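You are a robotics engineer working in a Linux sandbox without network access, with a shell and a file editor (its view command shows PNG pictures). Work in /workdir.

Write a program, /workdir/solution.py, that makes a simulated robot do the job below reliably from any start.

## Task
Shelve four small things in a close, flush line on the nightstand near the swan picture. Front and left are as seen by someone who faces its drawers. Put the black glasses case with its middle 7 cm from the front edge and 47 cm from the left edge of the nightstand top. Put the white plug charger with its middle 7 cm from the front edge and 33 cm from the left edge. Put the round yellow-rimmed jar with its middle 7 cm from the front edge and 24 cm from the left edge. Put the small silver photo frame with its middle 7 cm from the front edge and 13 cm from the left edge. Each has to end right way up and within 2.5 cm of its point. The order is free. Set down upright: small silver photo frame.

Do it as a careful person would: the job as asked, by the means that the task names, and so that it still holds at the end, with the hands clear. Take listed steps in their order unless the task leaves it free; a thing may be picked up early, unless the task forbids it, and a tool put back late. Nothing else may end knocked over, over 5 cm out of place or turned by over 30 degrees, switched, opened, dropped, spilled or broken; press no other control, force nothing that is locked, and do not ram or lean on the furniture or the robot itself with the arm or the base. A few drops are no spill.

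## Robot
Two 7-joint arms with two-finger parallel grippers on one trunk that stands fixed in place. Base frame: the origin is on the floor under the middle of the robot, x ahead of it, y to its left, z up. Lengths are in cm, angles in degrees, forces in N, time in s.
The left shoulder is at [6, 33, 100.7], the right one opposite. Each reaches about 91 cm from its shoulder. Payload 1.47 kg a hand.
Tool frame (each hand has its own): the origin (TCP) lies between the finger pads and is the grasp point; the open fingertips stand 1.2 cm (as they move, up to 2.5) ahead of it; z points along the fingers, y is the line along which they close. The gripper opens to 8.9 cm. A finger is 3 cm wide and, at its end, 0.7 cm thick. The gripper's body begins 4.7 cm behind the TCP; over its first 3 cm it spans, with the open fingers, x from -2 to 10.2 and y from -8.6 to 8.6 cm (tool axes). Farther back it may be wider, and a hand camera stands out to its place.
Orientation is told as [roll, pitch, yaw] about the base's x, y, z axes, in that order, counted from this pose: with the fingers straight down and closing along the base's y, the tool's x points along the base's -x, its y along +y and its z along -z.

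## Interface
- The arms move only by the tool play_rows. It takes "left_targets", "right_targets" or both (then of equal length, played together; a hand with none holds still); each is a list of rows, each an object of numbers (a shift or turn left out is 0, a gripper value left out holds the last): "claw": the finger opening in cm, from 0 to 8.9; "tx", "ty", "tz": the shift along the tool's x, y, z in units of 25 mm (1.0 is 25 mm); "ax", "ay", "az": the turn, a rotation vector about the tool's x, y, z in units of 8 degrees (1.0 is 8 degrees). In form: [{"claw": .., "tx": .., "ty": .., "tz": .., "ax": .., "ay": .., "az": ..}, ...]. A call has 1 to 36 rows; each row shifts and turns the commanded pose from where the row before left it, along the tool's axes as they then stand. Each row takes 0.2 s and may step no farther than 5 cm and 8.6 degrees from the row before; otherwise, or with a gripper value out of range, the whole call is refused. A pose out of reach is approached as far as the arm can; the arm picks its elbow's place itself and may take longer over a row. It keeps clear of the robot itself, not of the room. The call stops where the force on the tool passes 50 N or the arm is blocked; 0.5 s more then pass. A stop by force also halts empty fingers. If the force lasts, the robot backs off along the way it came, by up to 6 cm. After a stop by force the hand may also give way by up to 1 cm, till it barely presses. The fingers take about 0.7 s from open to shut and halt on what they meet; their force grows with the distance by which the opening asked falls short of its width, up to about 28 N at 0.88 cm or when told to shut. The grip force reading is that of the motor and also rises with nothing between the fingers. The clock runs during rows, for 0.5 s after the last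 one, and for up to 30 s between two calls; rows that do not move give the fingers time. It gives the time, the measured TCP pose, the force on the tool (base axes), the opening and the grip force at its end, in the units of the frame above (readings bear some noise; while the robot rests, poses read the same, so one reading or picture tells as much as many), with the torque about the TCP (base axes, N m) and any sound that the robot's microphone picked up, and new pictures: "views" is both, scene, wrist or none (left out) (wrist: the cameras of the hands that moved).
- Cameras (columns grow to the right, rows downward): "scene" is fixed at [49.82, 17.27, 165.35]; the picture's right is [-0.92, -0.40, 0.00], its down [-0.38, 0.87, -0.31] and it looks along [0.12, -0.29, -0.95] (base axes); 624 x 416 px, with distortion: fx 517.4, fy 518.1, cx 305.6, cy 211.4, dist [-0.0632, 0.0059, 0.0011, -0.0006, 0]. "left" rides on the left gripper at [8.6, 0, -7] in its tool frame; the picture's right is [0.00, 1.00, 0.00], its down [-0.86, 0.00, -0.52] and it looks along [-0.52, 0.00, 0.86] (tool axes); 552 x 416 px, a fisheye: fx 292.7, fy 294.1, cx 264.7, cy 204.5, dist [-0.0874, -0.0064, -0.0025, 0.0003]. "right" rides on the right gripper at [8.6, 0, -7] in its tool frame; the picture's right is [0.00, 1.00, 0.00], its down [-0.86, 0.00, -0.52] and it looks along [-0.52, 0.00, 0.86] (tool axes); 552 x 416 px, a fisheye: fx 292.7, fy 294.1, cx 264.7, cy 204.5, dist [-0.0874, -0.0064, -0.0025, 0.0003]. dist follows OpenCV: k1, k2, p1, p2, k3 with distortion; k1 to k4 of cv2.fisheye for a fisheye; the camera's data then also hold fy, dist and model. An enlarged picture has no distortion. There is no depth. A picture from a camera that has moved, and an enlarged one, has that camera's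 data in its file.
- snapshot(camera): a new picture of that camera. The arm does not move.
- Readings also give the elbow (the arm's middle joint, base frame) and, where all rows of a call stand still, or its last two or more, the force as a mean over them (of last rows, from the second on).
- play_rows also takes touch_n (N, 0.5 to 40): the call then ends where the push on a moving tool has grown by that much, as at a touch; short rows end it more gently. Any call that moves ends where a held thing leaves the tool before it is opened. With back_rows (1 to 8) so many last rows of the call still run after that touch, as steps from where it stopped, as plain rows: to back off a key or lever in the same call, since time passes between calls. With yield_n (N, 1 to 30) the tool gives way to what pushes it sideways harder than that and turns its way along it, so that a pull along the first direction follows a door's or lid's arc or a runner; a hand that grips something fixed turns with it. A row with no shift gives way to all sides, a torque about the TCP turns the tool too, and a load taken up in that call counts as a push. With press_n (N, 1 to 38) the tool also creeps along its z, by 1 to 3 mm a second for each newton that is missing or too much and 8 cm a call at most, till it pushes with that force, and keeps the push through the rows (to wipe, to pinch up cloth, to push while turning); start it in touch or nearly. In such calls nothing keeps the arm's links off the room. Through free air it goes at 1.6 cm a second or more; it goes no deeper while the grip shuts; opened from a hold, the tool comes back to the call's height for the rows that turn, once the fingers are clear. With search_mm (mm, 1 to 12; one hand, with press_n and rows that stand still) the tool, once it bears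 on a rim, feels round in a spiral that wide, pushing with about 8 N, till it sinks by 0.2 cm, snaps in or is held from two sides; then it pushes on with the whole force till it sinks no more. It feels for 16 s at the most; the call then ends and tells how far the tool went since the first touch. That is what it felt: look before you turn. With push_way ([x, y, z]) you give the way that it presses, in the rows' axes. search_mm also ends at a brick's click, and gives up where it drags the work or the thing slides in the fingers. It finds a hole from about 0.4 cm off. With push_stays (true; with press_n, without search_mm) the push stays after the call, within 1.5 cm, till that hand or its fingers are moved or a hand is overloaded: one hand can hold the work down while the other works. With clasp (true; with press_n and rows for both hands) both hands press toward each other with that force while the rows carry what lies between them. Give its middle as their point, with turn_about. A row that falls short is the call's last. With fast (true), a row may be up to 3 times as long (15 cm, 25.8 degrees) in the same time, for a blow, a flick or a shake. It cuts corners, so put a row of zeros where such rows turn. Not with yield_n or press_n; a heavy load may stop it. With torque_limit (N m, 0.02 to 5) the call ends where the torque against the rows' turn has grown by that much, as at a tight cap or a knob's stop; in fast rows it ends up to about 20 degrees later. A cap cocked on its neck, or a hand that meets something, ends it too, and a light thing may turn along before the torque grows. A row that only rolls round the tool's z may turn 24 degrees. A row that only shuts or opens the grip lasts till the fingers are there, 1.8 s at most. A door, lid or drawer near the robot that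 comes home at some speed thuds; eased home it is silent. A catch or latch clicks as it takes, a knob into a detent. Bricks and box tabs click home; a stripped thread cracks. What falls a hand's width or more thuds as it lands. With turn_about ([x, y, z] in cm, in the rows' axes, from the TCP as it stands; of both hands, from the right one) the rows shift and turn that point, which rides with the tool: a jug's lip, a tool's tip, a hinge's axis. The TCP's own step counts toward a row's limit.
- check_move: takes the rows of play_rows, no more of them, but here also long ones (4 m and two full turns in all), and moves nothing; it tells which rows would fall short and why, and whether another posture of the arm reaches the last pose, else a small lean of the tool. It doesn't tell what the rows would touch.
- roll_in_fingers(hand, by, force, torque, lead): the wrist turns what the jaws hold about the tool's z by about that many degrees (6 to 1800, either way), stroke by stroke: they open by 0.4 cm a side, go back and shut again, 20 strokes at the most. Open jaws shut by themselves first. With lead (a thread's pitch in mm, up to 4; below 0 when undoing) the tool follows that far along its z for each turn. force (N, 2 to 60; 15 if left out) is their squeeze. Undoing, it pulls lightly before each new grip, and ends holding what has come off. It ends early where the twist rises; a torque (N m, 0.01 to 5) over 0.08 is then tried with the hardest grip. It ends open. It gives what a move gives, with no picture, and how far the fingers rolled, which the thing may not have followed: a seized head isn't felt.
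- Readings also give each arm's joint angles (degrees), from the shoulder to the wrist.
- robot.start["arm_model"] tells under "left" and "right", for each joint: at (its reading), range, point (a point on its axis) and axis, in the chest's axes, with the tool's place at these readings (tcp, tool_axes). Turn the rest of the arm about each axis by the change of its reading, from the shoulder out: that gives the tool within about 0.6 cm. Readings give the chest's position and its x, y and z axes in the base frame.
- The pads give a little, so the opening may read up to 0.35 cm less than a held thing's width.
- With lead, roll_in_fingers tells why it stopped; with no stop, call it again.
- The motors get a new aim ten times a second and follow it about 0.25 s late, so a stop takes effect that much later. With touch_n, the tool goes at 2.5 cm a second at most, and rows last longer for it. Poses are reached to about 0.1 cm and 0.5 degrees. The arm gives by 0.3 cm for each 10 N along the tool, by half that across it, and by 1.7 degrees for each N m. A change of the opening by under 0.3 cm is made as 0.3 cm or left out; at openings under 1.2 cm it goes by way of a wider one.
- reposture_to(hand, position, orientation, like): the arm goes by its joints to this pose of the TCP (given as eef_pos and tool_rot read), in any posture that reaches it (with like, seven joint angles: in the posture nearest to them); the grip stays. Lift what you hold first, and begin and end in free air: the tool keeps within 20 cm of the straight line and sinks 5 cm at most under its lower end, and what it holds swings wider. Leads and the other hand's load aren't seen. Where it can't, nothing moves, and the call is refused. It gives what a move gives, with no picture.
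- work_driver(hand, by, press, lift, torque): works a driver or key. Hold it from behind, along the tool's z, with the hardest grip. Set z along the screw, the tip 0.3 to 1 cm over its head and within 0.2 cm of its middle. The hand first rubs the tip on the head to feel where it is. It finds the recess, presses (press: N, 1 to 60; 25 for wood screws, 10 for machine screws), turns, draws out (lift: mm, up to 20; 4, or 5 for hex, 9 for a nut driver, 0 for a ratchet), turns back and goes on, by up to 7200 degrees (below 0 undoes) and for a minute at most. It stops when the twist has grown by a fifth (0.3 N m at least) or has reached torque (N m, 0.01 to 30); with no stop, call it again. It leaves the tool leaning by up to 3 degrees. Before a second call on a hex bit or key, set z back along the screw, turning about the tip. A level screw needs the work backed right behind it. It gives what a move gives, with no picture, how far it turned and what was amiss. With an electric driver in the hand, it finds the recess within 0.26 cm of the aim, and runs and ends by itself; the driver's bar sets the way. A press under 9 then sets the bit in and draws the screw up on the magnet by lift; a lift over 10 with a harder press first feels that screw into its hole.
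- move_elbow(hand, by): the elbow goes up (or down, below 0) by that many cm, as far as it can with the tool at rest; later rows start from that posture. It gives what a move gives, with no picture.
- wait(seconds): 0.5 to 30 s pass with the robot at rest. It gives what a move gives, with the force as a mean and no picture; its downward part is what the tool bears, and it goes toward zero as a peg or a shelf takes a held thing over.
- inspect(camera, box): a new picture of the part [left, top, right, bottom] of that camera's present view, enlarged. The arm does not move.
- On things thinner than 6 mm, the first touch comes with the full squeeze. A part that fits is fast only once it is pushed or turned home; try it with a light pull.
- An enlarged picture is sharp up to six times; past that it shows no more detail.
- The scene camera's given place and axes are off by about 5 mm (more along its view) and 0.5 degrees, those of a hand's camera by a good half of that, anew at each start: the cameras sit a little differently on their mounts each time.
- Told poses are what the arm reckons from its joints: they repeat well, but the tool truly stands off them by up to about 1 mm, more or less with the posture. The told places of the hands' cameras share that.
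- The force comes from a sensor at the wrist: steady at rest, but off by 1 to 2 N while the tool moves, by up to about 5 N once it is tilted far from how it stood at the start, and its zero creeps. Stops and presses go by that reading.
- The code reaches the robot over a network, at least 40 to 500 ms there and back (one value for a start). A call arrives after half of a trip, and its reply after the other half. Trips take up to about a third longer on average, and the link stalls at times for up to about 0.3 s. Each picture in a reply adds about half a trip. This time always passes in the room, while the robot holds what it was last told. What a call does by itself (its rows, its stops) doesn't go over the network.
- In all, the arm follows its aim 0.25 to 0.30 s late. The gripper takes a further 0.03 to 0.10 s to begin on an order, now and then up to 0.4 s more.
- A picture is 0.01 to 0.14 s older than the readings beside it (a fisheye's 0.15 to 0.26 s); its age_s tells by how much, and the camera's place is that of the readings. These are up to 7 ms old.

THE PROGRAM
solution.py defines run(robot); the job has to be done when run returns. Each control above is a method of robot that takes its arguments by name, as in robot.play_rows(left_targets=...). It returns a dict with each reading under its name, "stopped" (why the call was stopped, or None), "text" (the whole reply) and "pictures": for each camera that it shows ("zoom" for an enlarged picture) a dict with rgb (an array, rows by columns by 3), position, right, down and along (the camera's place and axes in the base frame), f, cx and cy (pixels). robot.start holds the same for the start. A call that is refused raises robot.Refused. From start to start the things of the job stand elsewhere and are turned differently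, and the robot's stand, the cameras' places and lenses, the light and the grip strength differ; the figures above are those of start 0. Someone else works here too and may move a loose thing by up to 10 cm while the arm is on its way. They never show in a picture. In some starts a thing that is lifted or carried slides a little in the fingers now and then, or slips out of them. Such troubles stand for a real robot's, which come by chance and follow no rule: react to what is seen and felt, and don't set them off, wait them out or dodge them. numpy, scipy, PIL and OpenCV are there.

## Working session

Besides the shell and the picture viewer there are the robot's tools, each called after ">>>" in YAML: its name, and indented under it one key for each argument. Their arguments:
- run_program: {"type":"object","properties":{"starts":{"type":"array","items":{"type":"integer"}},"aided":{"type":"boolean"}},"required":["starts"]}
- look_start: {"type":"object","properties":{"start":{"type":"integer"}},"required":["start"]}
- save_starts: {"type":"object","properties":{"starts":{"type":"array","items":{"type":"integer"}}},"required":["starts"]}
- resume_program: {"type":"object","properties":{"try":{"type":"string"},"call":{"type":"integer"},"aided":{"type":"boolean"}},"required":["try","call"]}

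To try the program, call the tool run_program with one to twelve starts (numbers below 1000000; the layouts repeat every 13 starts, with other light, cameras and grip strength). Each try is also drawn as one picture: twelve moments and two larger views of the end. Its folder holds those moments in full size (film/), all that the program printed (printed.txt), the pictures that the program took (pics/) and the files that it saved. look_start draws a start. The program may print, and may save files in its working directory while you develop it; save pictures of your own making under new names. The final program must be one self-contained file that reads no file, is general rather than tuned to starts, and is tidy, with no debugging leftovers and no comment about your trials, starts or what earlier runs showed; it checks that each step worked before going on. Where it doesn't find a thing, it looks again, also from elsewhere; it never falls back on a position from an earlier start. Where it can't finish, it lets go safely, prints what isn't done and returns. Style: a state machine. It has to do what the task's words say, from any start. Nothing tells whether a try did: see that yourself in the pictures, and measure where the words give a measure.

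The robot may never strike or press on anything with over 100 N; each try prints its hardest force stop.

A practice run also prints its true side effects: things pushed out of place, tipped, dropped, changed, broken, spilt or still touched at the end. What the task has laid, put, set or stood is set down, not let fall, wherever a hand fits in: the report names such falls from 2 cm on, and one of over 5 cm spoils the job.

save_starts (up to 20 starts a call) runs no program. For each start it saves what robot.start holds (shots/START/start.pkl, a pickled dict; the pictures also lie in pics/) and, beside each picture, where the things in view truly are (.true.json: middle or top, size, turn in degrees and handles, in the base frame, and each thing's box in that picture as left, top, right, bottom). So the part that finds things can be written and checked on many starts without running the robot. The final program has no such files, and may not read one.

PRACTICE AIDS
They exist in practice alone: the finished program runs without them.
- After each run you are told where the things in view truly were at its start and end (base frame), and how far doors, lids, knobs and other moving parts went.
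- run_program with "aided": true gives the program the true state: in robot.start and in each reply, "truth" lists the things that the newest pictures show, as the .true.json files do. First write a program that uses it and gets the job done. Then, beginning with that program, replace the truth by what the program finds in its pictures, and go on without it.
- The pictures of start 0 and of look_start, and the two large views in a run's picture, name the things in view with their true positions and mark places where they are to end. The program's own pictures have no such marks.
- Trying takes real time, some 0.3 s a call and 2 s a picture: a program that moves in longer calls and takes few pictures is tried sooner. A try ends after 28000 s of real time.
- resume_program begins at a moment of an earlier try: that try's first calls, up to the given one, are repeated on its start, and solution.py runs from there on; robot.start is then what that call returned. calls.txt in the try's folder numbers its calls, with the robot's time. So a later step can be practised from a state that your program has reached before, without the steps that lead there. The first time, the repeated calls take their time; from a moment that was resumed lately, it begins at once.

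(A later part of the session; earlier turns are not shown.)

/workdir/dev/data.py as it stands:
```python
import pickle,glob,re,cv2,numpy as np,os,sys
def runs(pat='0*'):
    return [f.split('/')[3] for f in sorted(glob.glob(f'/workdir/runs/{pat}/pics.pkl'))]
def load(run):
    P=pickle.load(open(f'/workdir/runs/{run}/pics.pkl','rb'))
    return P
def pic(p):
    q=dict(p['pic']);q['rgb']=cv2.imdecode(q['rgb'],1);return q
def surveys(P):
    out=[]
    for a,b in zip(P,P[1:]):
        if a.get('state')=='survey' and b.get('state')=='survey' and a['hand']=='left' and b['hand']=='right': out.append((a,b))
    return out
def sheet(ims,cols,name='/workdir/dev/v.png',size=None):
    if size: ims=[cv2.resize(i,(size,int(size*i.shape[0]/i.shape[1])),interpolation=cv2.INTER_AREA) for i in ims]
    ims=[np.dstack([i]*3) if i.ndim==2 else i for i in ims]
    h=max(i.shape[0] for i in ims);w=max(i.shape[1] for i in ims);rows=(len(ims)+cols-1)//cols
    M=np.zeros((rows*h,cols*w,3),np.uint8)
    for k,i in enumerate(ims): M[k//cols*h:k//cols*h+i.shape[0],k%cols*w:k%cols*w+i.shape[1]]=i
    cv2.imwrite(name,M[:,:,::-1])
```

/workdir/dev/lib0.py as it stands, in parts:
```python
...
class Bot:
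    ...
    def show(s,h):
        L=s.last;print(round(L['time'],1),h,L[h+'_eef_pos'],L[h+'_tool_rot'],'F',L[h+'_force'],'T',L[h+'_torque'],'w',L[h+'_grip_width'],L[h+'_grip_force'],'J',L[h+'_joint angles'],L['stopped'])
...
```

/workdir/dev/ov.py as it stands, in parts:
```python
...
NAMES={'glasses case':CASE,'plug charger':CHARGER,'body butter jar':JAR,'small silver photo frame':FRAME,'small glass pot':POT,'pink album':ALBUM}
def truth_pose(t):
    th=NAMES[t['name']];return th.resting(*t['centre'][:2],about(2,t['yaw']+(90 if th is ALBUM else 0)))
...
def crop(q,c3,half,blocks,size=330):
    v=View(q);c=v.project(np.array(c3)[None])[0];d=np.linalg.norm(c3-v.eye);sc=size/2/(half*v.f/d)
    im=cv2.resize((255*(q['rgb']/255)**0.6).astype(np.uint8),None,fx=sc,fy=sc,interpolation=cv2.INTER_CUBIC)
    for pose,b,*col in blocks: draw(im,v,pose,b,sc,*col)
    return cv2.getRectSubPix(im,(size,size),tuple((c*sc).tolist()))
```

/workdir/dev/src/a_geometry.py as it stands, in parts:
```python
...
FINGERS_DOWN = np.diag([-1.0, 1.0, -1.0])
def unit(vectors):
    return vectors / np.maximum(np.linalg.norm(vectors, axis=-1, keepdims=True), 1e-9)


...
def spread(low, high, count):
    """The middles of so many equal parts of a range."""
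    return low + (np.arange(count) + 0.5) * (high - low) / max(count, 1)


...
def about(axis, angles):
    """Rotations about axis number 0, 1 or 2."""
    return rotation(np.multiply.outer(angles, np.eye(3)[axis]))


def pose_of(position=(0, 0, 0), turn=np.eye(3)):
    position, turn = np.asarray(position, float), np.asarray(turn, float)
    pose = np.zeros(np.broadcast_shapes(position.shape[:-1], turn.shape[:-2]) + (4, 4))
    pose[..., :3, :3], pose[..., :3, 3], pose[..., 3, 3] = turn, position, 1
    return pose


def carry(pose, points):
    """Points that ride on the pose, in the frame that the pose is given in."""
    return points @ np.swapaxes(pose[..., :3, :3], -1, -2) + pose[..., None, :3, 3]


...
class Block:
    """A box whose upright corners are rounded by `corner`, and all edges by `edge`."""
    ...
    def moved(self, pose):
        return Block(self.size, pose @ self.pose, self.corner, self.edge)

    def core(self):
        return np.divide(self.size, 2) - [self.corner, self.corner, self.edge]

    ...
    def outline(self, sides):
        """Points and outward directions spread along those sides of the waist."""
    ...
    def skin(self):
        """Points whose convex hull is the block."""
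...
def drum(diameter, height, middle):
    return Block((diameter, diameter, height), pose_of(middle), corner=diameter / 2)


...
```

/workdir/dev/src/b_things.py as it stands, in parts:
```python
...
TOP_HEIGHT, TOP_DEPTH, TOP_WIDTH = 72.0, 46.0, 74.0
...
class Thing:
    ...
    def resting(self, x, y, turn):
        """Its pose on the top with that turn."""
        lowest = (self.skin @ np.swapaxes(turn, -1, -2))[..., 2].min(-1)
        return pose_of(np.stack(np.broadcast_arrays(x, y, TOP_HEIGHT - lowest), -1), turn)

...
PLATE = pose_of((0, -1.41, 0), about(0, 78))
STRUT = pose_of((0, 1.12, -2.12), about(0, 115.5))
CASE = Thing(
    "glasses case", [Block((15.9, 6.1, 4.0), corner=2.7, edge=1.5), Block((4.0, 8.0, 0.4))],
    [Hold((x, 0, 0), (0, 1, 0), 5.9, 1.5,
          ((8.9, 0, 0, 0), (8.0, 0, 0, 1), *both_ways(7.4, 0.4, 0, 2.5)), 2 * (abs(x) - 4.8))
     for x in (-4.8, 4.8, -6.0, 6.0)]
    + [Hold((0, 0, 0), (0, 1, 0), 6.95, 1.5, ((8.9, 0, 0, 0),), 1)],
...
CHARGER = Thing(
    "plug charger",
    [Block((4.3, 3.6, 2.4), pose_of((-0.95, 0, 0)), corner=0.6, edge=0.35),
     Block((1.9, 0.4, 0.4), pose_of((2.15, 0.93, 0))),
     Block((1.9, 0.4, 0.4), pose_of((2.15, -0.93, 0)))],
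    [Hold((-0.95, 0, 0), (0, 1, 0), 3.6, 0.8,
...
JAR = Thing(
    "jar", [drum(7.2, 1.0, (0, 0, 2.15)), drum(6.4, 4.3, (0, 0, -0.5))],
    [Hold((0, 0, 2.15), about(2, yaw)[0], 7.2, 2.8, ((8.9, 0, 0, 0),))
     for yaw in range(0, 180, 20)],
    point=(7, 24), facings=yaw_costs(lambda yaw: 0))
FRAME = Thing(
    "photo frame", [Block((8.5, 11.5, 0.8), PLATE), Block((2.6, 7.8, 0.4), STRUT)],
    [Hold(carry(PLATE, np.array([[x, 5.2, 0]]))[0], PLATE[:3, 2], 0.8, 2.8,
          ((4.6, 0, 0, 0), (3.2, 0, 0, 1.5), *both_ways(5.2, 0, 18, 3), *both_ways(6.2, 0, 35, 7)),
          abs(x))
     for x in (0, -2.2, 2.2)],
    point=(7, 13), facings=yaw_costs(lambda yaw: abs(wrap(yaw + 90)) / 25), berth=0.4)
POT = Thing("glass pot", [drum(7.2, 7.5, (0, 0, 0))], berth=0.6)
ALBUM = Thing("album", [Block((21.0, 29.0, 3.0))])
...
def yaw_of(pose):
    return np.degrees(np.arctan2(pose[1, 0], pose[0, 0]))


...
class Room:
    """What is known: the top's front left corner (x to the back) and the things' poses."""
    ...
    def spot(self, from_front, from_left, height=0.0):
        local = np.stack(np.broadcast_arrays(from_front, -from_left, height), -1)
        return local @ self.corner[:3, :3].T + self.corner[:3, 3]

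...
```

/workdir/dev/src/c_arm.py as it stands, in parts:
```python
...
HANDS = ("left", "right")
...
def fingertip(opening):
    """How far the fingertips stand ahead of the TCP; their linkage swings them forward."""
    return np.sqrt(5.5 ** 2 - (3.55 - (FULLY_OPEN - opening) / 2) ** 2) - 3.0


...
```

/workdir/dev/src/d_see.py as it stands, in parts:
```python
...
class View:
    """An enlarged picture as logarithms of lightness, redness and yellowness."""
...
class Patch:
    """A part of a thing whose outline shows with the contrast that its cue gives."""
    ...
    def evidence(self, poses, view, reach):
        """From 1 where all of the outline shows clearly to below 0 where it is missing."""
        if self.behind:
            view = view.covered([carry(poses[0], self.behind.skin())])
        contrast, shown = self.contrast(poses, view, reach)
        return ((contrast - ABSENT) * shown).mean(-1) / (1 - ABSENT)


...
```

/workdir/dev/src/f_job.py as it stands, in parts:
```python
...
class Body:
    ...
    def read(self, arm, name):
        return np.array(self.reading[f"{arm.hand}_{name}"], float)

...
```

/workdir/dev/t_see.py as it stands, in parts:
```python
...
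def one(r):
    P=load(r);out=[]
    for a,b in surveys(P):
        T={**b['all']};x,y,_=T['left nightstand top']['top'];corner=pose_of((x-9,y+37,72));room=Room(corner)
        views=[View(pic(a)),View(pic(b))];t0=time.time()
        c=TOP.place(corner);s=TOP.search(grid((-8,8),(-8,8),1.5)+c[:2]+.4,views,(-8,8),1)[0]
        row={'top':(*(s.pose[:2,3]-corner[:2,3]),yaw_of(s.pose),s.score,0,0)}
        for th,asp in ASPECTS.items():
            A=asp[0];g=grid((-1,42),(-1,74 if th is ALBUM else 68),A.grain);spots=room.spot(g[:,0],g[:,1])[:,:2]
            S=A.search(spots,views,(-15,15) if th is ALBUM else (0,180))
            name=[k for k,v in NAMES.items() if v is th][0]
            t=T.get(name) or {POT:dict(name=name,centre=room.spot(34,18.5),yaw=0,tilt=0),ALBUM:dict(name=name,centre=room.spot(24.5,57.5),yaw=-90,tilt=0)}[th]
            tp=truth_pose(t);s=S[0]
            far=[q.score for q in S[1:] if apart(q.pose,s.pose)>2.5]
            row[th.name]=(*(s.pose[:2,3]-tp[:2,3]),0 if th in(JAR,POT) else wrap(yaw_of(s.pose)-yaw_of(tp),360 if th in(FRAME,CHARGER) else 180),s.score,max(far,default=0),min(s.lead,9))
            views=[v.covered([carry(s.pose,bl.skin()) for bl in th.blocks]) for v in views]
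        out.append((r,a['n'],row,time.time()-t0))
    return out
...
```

View /workdir/dev/v.png

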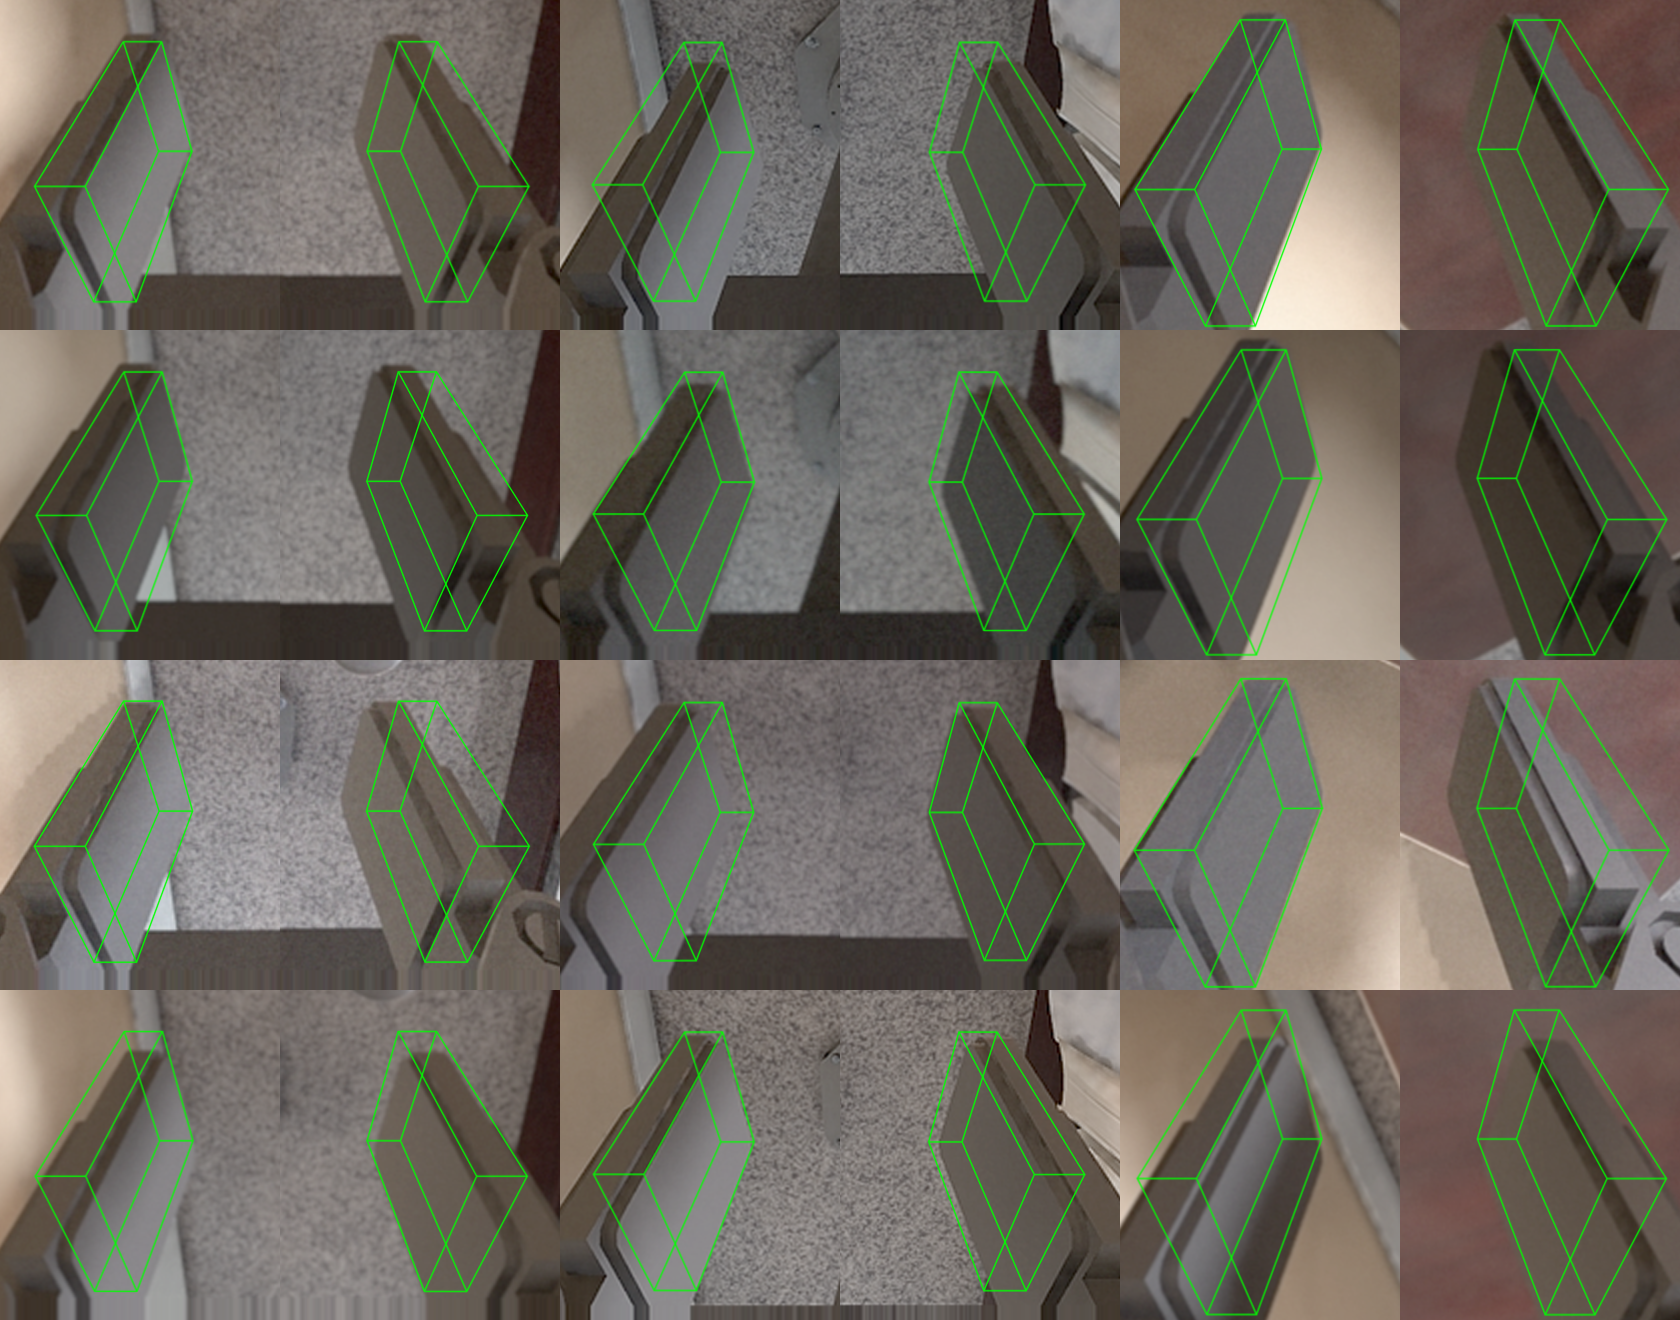

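```bash
cd /workdir; cat >> dev/ov.py <<'E'
def tool(p):
    h=p['hand'];r=p['reading'];return pose_of(r[h+'_eef_pos'],Rotation.from_euler('xyz',r[h+'_tool_rot'],degrees=True).as_matrix()@FINGERS_DOWN)
def width(p): return p['reading'][p['hand']+'_grip_width']
E
cat > dev/t_cal.py <<'E'
exec(open('/workdir/dev/ov.py').read())
np.set_printoptions(precision=2,suppress=True,linewidth=170)
def differs(light,red,yellow): return np.sqrt((light/0.3)**2+(red/0.15)**2+(yellow/0.2)**2)
def cal(p,th=0.62,wd=3.0,ln=3.2):
    v=View(pic(p));T=tool(p);w=width(p);tip=fingertip(w)
    pats=[Patch(Block((wd,ln,th),pose_of((0,s*(w/2+th/2),tip-ln/2),about(0,90)),corner=0.2),differs,sides=(0,1,2)) for s in(-1,1)]
    ax=np.arange(-.9,.91,.1);G=np.stack(np.meshgrid(ax,ax,ax),-1).reshape(-1,3)
    sc=lambda G,reach:sum(q.evidence(T@pose_of(G),v,reach) for q in pats)/2-0.03*(G**2).sum(1)
    s=G[sc(G,0.09).argmax()];G=s+G[abs(G).max(1)<.45]/4;e=sc(G,0.06);return G[e.argmax()],e.max()
if __name__=='__main__':
  D=[]
  for r in runs('010*')+runs('008*'):
    P=load(r)
    for h in HANDS:
        ps=[p for p in P if p['hand']==h and p['state'] in('survey','aim') and width(p)>8.7]
        R=[cal(p) for p in ps[:1]+[p for p in ps if p['state']=='aim'][:3]]
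        print(r,h[0],*[f'{s} {e:.2f}' for s,e in R]);D.append(R[0][0])
  print(np.mean(D,0),np.std(D,0))
E
OMP_NUM_THREADS=1 python3 dev/t_cal.py
```

```text
010_start20 l [-0.08 -0.15  0.45] 0.61 [-0.13 -0.15  0.45] 0.79
010_start20 r [-0.08  0.27 -0.23] 0.59 [-0.05  0.25 -0.3 ] 0.82 [-0.08  0.25 -0.23] 0.84 [-0.03  0.25 -0.28] 0.86
010_start21 l [-0.1  -0.2   0.65] 0.72 [-0.13 -0.2   0.6 ] 0.92 [-0.18 -0.18  0.6 ] 0.81 [-0.23 -0.15  0.65] 0.76
010_start21 r [0.22 0.2  0.32] 0.81 [0.25 0.22 0.3 ] 0.84
010_start23 l [ 0.3  -0.45 -0.13] 0.88 [ 0.27 -0.45 -0.08] 0.86
010_start23 r [-0.13  0.4   0.4 ] 0.83 [-0.2   0.37  0.35] 0.90 [-0.2   0.37  0.35] 0.87 [-0.18  0.35  0.25] 0.89
010_start24 l [-0.08  0.02  0.47] 0.90 [-0.   -0.03  0.4 ] 0.90 [-0.05 -0.    0.5 ] 0.89 [-0.08  0.05  0.42] 0.91
010_start24 r [ 0.35  0.12 -0.5 ] 0.91 [ 0.35  0.1  -0.5 ] 0.98 [ 0.32  0.07 -0.5 ] 0.86
010_start26 l [-0.1  -0.2  -0.05] 0.68 [-0.1  -0.18 -0.1 ] 0.80 [-0.15 -0.2  -0.1 ] 0.74
010_start26 r [ 0.27  0.1  -0.2 ] 0.63 [ 0.2   0.1  -0.28] 0.78 [ 0.22  0.05 -0.28] 0.94
010_start30 l [-0.03 -0.28  0.47] 0.84 [ 0.05 -0.25  0.52] 0.92 [-0.08 -0.25  0.5 ] 0.82
010_start30 r [ 0.12  0.12 -0.28] 0.87 [ 0.15  0.1  -0.38] 0.91 [ 0.15  0.12 -0.28] 0.77
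010_start31 l [ 0.37  0.12 -0.13] 0.90 [ 0.42  0.12 -0.25] 0.88 [ 0.35  0.12 -0.18] 0.91 [ 0.32  0.1  -0.23] 0.91
010_start31 r [-0.03  0.15  0.17] 0.86 [0.02 0.15 0.17] 0.82
010_start35 l [ 0.17 -0.18  0.15] 0.89 [ 0.12 -0.18  0.22] 0.90
010_start35 r [ 0.15 -0.08  0.15] 0.87 [ 0.1  -0.08  0.15] 0.90 [ 0.17 -0.05  0.17] 0.88 [ 0.22 -0.08  0.07] 0.92
010_start43 l [ 0.1  -0.05  0.1 ] 0.65 [ 0.1  -0.05  0.07] 0.88 [ 0.07 -0.03  0.1 ] 0.86
010_start43 r [ 0.07  0.2  -0.18] 0.55 [ 0.07  0.25 -0.13] 0.86 [ 0.02  0.22 -0.08] 0.80
010_start44 l [-0.1   0.15 -0.03] 0.70 [-0.1   0.15 -0.13] 0.88 [-0.15  0.17 -0.08] 0.86 [-0.1   0.17 -0.03] 0.90
010_start44 r [ 0.27  0.32 -1.  ] 0.64 [ 0.22  0.32 -1.  ] 0.77 [ 0.22  0.35 -1.  ] 0.80
008_start1 l [ 0.3  0.1 -0. ] 0.74 [ 0.3   0.12 -0.  ] 0.72
008_start1 r [-0.25  0.2  -0.23] 0.67 [-0.28  0.17 -0.15] 0.74 [-0.28  0.15 -0.18] 0.87 [-0.23  0.17 -0.15] 0.82
008_start12 l [-0.03 -0.05  0.12] 0.63 [-0.1  -0.05  0.2 ] 0.84 [-0.   -0.03  0.22] 0.92 [-0.08 -0.03  0.17] 0.84
008_start12 r [-0.03 -0.03 -0.08] 0.61 [-0.03 -0.08 -0.05] 0.79
008_start2 l [ 0.42 -0.43 -0.53] 0.83 [ 0.45 -0.4  -0.6 ] 0.87 [ 0.4  -0.43 -0.55] 0.89
008_start2 r [ 0.1   0.05 -0.43] 0.56 [ 0.05 -0.   -0.35] 0.75 [ 0.1   0.05 -0.38] 0.87
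008_start3 l [-0.43 -0.3   0.7 ] 0.57 [-0.4  -0.28  0.7 ] 0.83 [-0.43 -0.28  0.65] 0.80 [-0.4  -0.28  0.65] 0.75
008_start3 r [ 0.35 -0.23 -0.25] 0.48 [ 0.32 -0.23 -0.23] 0.75
008_start6 l [ 0.02 -0.18  0.52] 0.56 [ 0.1  -0.15  0.6 ] 0.88 [ 0.05 -0.15  0.55] 0.79 [ 0.02 -0.18  0.62] 0.76
008_start6 r [-0.13  0.3  -0.68] 0.58
008_start9 l [-0.13  0.1  -0.15] 0.60 [-0.23  0.05 -0.2 ] 0.81
008_start9 r [ 0.25  0.07 -0.25] 0.58 [ 0.25  0.07 -0.23] 0.73 [ 0.35  0.07 -0.28] 0.85 [ 0.2   0.1  -0.13] 0.78
[ 0.07  0.01 -0.02] [0.2  0.21 0.39]
```

```bash
cd /workdir; cat > dev/src/d_see.py <<'E'
# -------------------------------------------------------------------- seeing

ABSENT = 0.3    # an edge with less contrast than this counts against a pose


class View:
    """An enlarged picture as logarithms of lightness, redness and yellowness."""
    BLURS = np.array([0.7, 1.2, 2.0, 3.4, 5.6])

    def __init__(self, picture):
        lens = np.array([[picture["f"], 0, picture["cx"]], [0, picture["f"], picture["cy"]],
                         [0, 0, 1]])
        self.f, self.eye = picture["f"], np.array(picture["position"], np.float32)
        self.matrix = np.float32(lens @ [picture[axis] for axis in ("right", "down", "along")])
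        mixes = np.float32([[1 / 3, 1 / 3, 1 / 3], [1, -1, 0], [0, 1, -1]])
        shades = np.log(picture["rgb"].astype(np.float32) + 5) @ mixes.T
        self.shades = [cv2.GaussianBlur(shades, (0, 0), blur) for blur in self.BLURS]
        self.cover = np.zeros(shades.shape[:2], np.float32)   # heights of what is accounted for

    def project(self, points):
        rays = (points.astype(np.float32) - self.eye) @ self.matrix.T
        return rays[..., :2] / np.maximum(rays[..., 2:], 0.01)

    def covered(self, blocks, height=None):
        """This view with blocks that hide whatever is lower than they are."""
        view = copy.copy(self)
        for points in (block.skin() for block in blocks):
            ahead = points[(points - self.eye) @ self.matrix[2] > 0.5]
            if len(ahead):
                mask = np.zeros(self.cover.shape, np.float32)
                hull = cv2.convexHull(np.rint(self.project(ahead)).astype(np.int32))
                cv2.fillConvexPoly(mask, hull, height or float(points[:, 2].max()))
                view.cover = np.maximum(view.cover, mask)
        return view

    def steps(self, inner, outer, reach):
        """By how much the shades at the inner points exceed the outer, and where both show."""
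        blur = 0.55 * reach * self.f / np.linalg.norm(inner[len(inner) // 2].mean(0) - self.eye)
        shades = self.shades[np.abs(np.log(self.BLURS / blur)).argmin()]
        found, shown = [], True
        for points in (inner, outer):
            pixels = self.project(points)
            found.append(cv2.remap(shades, pixels, None, cv2.INTER_LINEAR))
            cover = cv2.remap(self.cover, pixels, None, cv2.INTER_NEAREST, borderValue=999)
            shown = shown & (cover < points[..., 2])
        return found[0] - found[1], shown


# Cues: each turns the steps in shade across an outline into a contrast, of which 1 is clear.

def lighter(light, red, yellow):
    return light / 0.7


def whiter(light, red, yellow):
    return light - red


def yellower(light, red, yellow):
    return yellow / 0.5


def greyer(light, red, yellow):
    return -red / 0.2


def greyer_or_shaded(light, red, yellow):
    return np.maximum(-red / 0.15, np.abs(light) / 0.5)


def wooden(light, red, yellow):
    return (red - light / 4) / 0.35


def different(light, red, yellow):
    return np.sqrt((light / 0.3) ** 2 + (red / 0.15) ** 2 + (yellow / 0.2) ** 2)


@dataclass
class Patch:
    """A part of a thing whose outline shows with the contrast that its cue gives."""
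    block: Block
    cue: callable
    sides: tuple = (0, 1, 2, 3)   # those that count: +x, +y, -x, -y
    face: bool = False            # it lies on a surface, and shows only toward its z
    behind: Block = None          # a part of the same thing that may hide it

    def __post_init__(self):
        self.waist, self.outward = (np.float32(a) for a in self.block.outline(self.sides))

    def contrast(self, poses, view, reach):
        """The contrast across points of the outline at these poses, and which points show."""
        block, up = self.block, np.float32([0, 0, 1])
        frames = np.float32(poses @ block.pose)
        rays = self.waist - (view.eye - frames[:, None, :3, 3]) @ frames[:, :3, :3]
        slope = -(rays * self.outward).sum(-1) / np.where(rays[..., 2] == 0, 1, rays[..., 2])
        normals = unit(self.outward + slope[..., None] * up)
        edge = (self.waist + block.edge * (normals - self.outward)
                + float(block.core()[2]) * np.sign(slope)[..., None] * up)
        inward = min(reach, min(block.size[:2]) / 2)
        if self.behind:
            view = view.covered([self.behind.moved(poses[0])])
        steps, shown = view.steps(carry(frames, edge - inward * normals),
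                                  carry(frames, edge + reach * normals), reach)
        if self.face:
            shown &= unit(rays)[..., 2] < -0.15
        return np.maximum(self.cue(*np.moveaxis(steps, -1, 0)), 0), shown

    def evidence(self, poses, view, reach, ceiling=1.0):
        """From 1 where all of the outline shows clearly to below 0 where it is missing."""
        contrast, shown = self.contrast(poses, view, reach)
        contrast = ceiling * np.tanh(contrast / ceiling)
        return ((contrast - ABSENT) * shown).mean(-1) / (1 - ABSENT)


def lattice(*ranges):
    """All points with coordinates from these (low, high, step) ranges."""
    axes = [spread(low, high, max(1, round((high - low) / step))) for low, high, step in ranges]
    return np.stack(np.meshgrid(*axes), -1).reshape(-1, len(axes))


def finger_block(opening, side, size):
    """A block that begins at a finger's tip and at its pad's face."""
    middle = (0, side * (opening + size[2]) / 2, fingertip(opening) - size[1] / 2)
    return Block(size, pose_of(middle, about(0, 90)), corner=0.2)


def camera_error(view, tool, opening):
    """How far a hand's camera sits off its told place, as its view of the fingers shows."""
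    patches = [Patch(finger_block(opening, side, (3.0, 3.2, 0.62)), different, sides=(0, 1, 2))
               for side in (-1, 1)]
    best = np.zeros(3)
    for span, step in (((0.9, 0.9, 1.5), 0.1), ((0.1, 0.1, 0.1), 0.025)):
        shifts = best + lattice(*[(-half, half, step) for half in span])
        scores = sum(patch.evidence(tool @ pose_of(shifts), view, 0.05 + step / 2.5)
                     for patch in patches) / 2 - 0.03 * (shifts ** 2).sum(1)
        best = shifts[scores.argmax()]
    return -best, scores.max()


Sighting = collections.namedtuple("Sighting", "pose score lead")


@dataclass
class Aspect:
    """How a thing looks when it rests in one attitude. The first patch is searched for; the
    others tell which way round the thing lies. A place is that patch's x, y and yaw."""
    lying: np.ndarray
    patches: list
    grain: float           # of the search

    def __post_init__(self):
        block = self.patches[0].block
        self.lying = pose_of(-(self.lying @ block.pose)[:3, 3] * [1, 1, 0]) @ self.lying
        is_round = block.core()[:2].max() == 0
        self.swing = 0 if is_round else np.degrees(2 / max(block.size[:2]))   # degrees per cm

    def pose(self, place):
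        return pose_of(place * [1, 1, 0], about(2, place[..., 2])) @ self.lying

    def place(self, pose):
        shift = pose @ np.linalg.inv(self.lying)
        return np.r_[shift[:2, 3], yaw_of(shift)]

    def candidates(self, spots, yaws, views, count):
        """The likeliest places at these spots and in this range of yaws, apart from each other."""
        places = np.stack([np.c_[spots, np.full(len(spots), yaw)]
                           for yaw, in lattice((*yaws, 1.3 * self.grain * self.swing or 360))])
        scores = np.concatenate([
            sum(self.patches[0].evidence(poses, view, self.grain) for view in views)
            for poses in self.pose(places)])
        places, found = places.reshape(-1, 3), []
        for _ in range(count):
            found.append(places[scores.argmax()])
            scores[np.linalg.norm(places[:, :2] - found[-1][:2], axis=1) < 3] = -np.inf
        return found

    def fit(self, place, views):
        """The place nearby at which the outline fits the views best."""
        around = np.array(list(itertools.product((0, -1, 1), repeat=3))) * [1, 1, self.swing]
        for reach in np.geomspace(self.grain, FINE, 3):
            for step in (0.5, 0.5, 0.25, 0.12):
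                places = place + step * reach * around
                scores = sum(self.patches[0].evidence(self.pose(places), view, reach, ceiling=CEIL)
                             for view in views)
                place = places[scores.argmax()]
        return place

    def sighting(self, place, views):
        """What the views say for the fitted place, and for the better way round there."""
        ways = self.pose(self.fit(place, views) + [[0, 0, 0], [0, 0, 180]])
        scores = np.array([[[patch.evidence(way[None], view, 0.3)[0] for view in views]
                            for patch in self.patches] for way in ways]).mean(-1)
        details = scores[:, 1:].sum(1)
        return Sighting(ways[details.argmax()], scores[0, 0] + details.max() / 3,
                        np.ptp(details) if self.patches[1:] else np.inf)

    def search(self, spots, views, yaws=(0, 180), count=3):
        sightings = [self.sighting(place, views)
                     for place in self.candidates(spots, yaws, views, count)]
        return sorted(sightings, key=lambda sighting: -sighting.score)

FINE=0.3;CEIL=2.5
def standing(thing):
    return thing.resting(0, 0, np.eye(3))


def on_plate(size, spot, tilt=0):
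    return Block(size + (0,), PLATE @ pose_of(spot, about(0, tilt)))


TOP = Aspect(pose_of((0, 0, TOP_HEIGHT)), [
    Patch(Block((TOP_DEPTH, TOP_WIDTH, 0), pose_of((TOP_DEPTH / 2, -TOP_WIDTH / 2, 0))),
          wooden, sides=(1, 2))], 1.5)
ASPECTS = {
    ALBUM: [Aspect(standing(ALBUM), [Patch(Block((21, 29, 0), pose_of((0, 0, 1.5))), lighter)], 1.2)],
    JAR: [Aspect(standing(JAR), [Patch(JAR.blocks[0], yellower)], 0.7)],
    POT: [Aspect(standing(POT), [Patch(POT.blocks[0], whiter)], 0.7)],
    FRAME: [Aspect(standing(FRAME), [
        Patch(on_plate((8.5, 0.8), (0, 5.75, 0), -90), whiter),
        Patch(on_plate((8.5, 1.0), (0, -5.25, 0.4)), whiter, sides=(1, 3), face=True),
        Patch(Block((2.9, 5.0, 0.3), STRUT @ pose_of((0, -1.4, 0))), greyer, sides=(0, 2, 3),
              behind=FRAME.blocks[0])], 0.55)],
    CHARGER: [Aspect(standing(CHARGER), [Patch(CHARGER.blocks[0], whiter)] + [
        Patch(Block((1.4, 0.3, 0.3), pose_of((2.3, y, 0))), whiter, sides=(1, 3))
        for y in (-0.93, 0.93)], 0.7)],
    CASE: [Aspect(standing(CASE), [Patch(CASE.blocks[0], greyer_or_shaded)], 0.9)],
}
E
python3 - <<'E'
p='/workdir/dev/ov.py';s=open(p).read()
s+='''
def calib(P):
    C={}
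    for p in P:
        if p['hand'] in HANDS and p['hand'] not in C: C[p['hand']]=camera_error(View(pic(p)),tool(p),width(p))[0]
    return C
def cpic(p,C):
    q=pic(p);q['position']=q['position']+tool(p)[:3,:3]@C[p['hand']];return q
def cview(p,C):
    return View(cpic(p,C)).covered([finger_block(width(p),s,(3.4,7.0,2.0)).moved(tool(p)) for s in(-1,1)],999.)
'''
open(p,'w').write(s)
E
cat > dev/t_shape.py <<'E'
exec(open('/workdir/dev/ov.py').read())
from scipy.optimize import minimize
np.set_printoptions(precision=2,suppress=True,linewidth=170)
D=[]
for r in runs('010*'):
    P=load(r);C=calib(P)
    for p in P[:2]+P[-2:]+[p for p in P if p['state']=='aim']:
        T=p['all'];x,y,_=T['left nightstand top']['top'];v=cview(p,C);v.shades=[v.shades[min(i,2)] for i in range(5)]
        D.append((p,v,Room(pose_of((x-9,y+37,72)))))
def opt(name,make,x0,pose,cue,sel=lambda p:True,sides=(0,1,2,3)):
    use=[(pose(p,room),v) for p,v,room in D if sel(p)]
    def f(x):
        pa=Patch(make(x),cue,sides);return -np.mean([pa.evidence(T[None],v,0.25,2.5)[0] for T,v in use])
    x0=np.array(x0,float);r=minimize(f,x0,method='Nelder-Mead',options=dict(initial_simplex=np.r_[x0[None],x0+0.3*np.eye(len(x0))],xatol=.01,fatol=1e-3));print(name,len(use),r.x,'%.2f -> %.2f'%(-f(x0),-r.fun))
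tp=lambda n:lambda p,room:truth_pose(p['all'][n])
has=lambda n:lambda p:any(t['name']==n and t['tilt']<3 for t in p['truth']) and (p['state']=='survey' or p['thing']==NAMES[n].name)
opt('case',lambda x:Block(tuple(x[:3]),corner=min(x[3],x[1]/2),edge=min(x[4],x[2]/2)),[15.9,6.1,4,2.7,1.5],tp('glasses case'),greyer_or_shaded,has('glasses case'))
opt('charger',lambda x:Block(tuple(x[:3]),pose_of((x[5],0,0)),corner=x[3],edge=x[4]),[4.3,3.6,2.4,.6,.35,-.95],tp('plug charger'),whiter,has('plug charger'))
opt('jar',lambda x:drum(x[0],x[1],(0,0,x[2])),[7.2,1,2.15],tp('body butter jar'),yellower,has('body butter jar'))
opt('bar',lambda x:on_plate((x[0],x[1]),(0,x[2],x[3]),-90),[8.5,.8,5.75,0],tp('small silver photo frame'),whiter,lambda p:p['state']=='survey')
opt('pot',lambda x:Block((x[0],x[0],x[1]),pose_of((0,0,x[3])),corner=x[0]/2,edge=x[2]),[6.9,7.5,1.8,0],lambda p,room:pose_of(room.spot(34,18.5,3.75)),whiter,lambda p:p['state']=='survey')
opt('album',lambda x:Block((x[0],29,0),pose_of((x[1],x[2],x[3]))),[21,0,0,1.5],lambda p,room:pose_of(room.spot(24.5,57.5,1.5)),lighter,lambda p:p['state']=='survey')
for cue in (wooden,greyer,lambda l,r,y:r/0.3): opt('top',lambda x:Block((46,74,0),pose_of((23+x[0],-37+x[1],0))),[0,0],lambda p,room:room.corner,cue,lambda p:p['state']=='survey',(1,2))
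E
OMP_NUM_THREADS=1 python3 dev/t_shape.py
```

```text
case 52 [15.62  5.95  4.24  2.99  1.57] 0.91 -> 0.99
charger 53 [ 4.45  3.65  2.15  0.92  0.19 -0.95] 1.31 -> 1.36
jar 50 [7.29 0.36 2.42] 1.22 -> 1.27
bar 40 [8.51 1.06 5.49 0.01] 1.08 -> 1.27
pot 40 [ 7.1   7.61  1.85 -0.08] 1.11 -> 1.18
album 40 [20.79 -0.3   0.36  1.87] 0.51 -> 0.76
top 40 [-0.11 -0.52] 0.26 -> 0.73
top 40 [0.93 0.15] -0.39 -> -0.30
top 40 [-0.13 -0.51] 0.15 -> 0.49
```

```bash
cd /workdir; python3 - <<'E'
p='/workdir/dev/src/d_see.py';s=open(p).read()
s=s.replace('''def on_plate(size, spot, tilt=0):
    return Block(size + (0,), PLATE''','''def on_plate(size, spot, tilt=0):
    return Block(size, PLATE''')
s=s.replace("on_plate((8.5, 0.8), (0, 5.75, 0), -90)","on_plate((8.5, 0.85, 0.6), (0, 5.45, 0), -90)").replace("on_plate((8.5, 1.0), (0","on_plate((8.5, 1.0, 0), (0")
s=s.replace("pose_of((TOP_DEPTH / 2, -TOP_WIDTH / 2, 0))),\n          wooden","pose_of((TOP_DEPTH / 2 - 0.1, -TOP_WIDTH / 2 - 0.5, 0))),\n          wooden")
open(p,'w').write(s)
p='/workdir/dev/src/b_things.py';s=open(p).read()
s=s.replace("Block((15.9, 6.1, 4.0), corner=2.7, edge=1.5)","Block((15.8, 6.0, 4.0), corner=2.9, edge=1.5)")
s=s.replace("[drum(7.2, 7.5, (0, 0, 0))]","[Block((7.1, 7.1, 7.5), corner=3.55, edge=1.8)]")
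s=s.replace("Block((4.3, 3.6, 2.4), pose_of((-0.95, 0, 0)), corner=0.6, edge=0.35)","Block((4.4, 3.6, 2.4), pose_of((-0.95, 0, 0)), corner=0.8, edge=0.35)")
open(p,'w').write(s)
p='/workdir/dev/t_see.py';s=open(p).read()
s=s.replace("P=load(r);out=[]","P=load(r);out=[];C=calib(P)").replace("[View(pic(a)),View(pic(b))]","[cview(a,C),cview(b,C)]")
s=s.replace("grid((-8,8),(-8,8),1.5)","lattice((-8,8,1.5),(-8,8,1.5))").replace("grid((-1,42),(-1,74 if th is ALBUM else 68),A.grain)","lattice((-1,42,A.grain),(-1,68,A.grain))")
s=s.replace("v.covered([carry(s.pose,bl.skin()) for bl in th.blocks])","v.covered([bl.moved(s.pose) for bl in th.blocks])")
open(p,'w').write(s)
E
OMP_NUM_THREADS=1 python3 dev/t_see.py '010*' '008*' 2>&1 | tail -50
```

```text
87 surveys, time 2.5912366790333015
top           mean [ 0.05  0.06 -0.11] sd [0.12 0.12 0.12] max [0.32 0.71 0.38] score min/med [0.25 0.5 ] rival max 0.00 margin 0.25 lead min 0.00
album         mean [-0.23  0.28 -0.05] sd [0.13 0.2  0.37] max [0.49 0.8  1.07] score min/med [0.39 0.44] rival max 0.24 margin 0.20 lead min 9.00
jar           mean [-0.05  0.12  0.  ] sd [0.12 0.11 0.  ] max [0.3  0.44 0.  ] score min/med [0.69 0.82] rival max 0.03 margin 0.69 lead min 9.00
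glass pot     mean [0.03 0.06 0.  ] sd [0.13 0.12 0.  ] max [0.29 0.37 0.  ] score min/med [0.53 0.81] rival max 0.47 margin 0.19 lead min 9.00
photo frame   mean [-0.13  0.01 -0.11] sd [0.12 0.09 0.53] max [0.31 0.31 1.44] score min/med [0.74 0.98] rival max 0.60 margin 0.23 lead min 0.43
      BAD 008_start9 83 [  5.61   2.22 117.83   0.51   0.51   0.03]
plug charger  mean [-0.11  0.04 -0.65] sd [0.13 0.12 1.97] max [0.33 0.37 5.26] score min/med [0.75 1.16] rival max 0.20 margin 0.60 lead min 0.24
      BAD 008_start12 5 [   0.03    1.98 -175.38    0.72   -0.03    0.06]
glasses case  mean [-0.21  0.15  0.54] sd [0.21 0.15 1.87] max [0.87 0.72 6.9 ] score min/med [0.4  0.65] rival max 0.52 margin 0.02 lead min 9.00
      BAD 010_start31 72 [26.77 13.14 -0.66  0.46  0.45  9.  ]
      BAD 010_start31 95 [26.79 13.09 -1.3   0.47  0.46  9.  ]
      BAD 008_start9 52 [-0.79 -0.06  8.74  0.57  0.36  9.  ]
      BAD 008_start9 83 [-0.82 -0.02  8.49  0.58  0.32  9.  ]
```

```bash
cd /workdir; cat > dev/show.py <<'E'
exec(open('/workdir/dev/ov.py').read())
def show(items):
    ims=[]
    for r,n,th in items:
        P=load(r);C=calib(P);a,b=[s for s in surveys(P) if s[0]['n']==n][0];name=[k for k,v in NAMES.items() if v is th][0]
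        tp=truth_pose(b['all'][name]);A=ASPECTS[th][0];views=[cview(a,C),cview(b,C)];s=A.sighting(A.place(tp),views)
        for p in(a,b):
            h=max(th.blocks[0].size)*.75+1
            ims+=[crop(cpic(p,C),tp[:3,3],h,[],330),crop(cpic(p,C),tp[:3,3],h,[(tp,th.blocks[0],(0,0,255))]+[(s.pose,q.block) for q in A.patches],330)]
    sheet(ims,4)
E
OMP_NUM_THREADS=1 python3 - <<'E'
exec(open('/workdir/dev/show.py').read())
show([('008_start9',52,CASE),('010_start31',72,CASE),('008_start12',5,CHARGER)])
E
```

```text
(no output)
```

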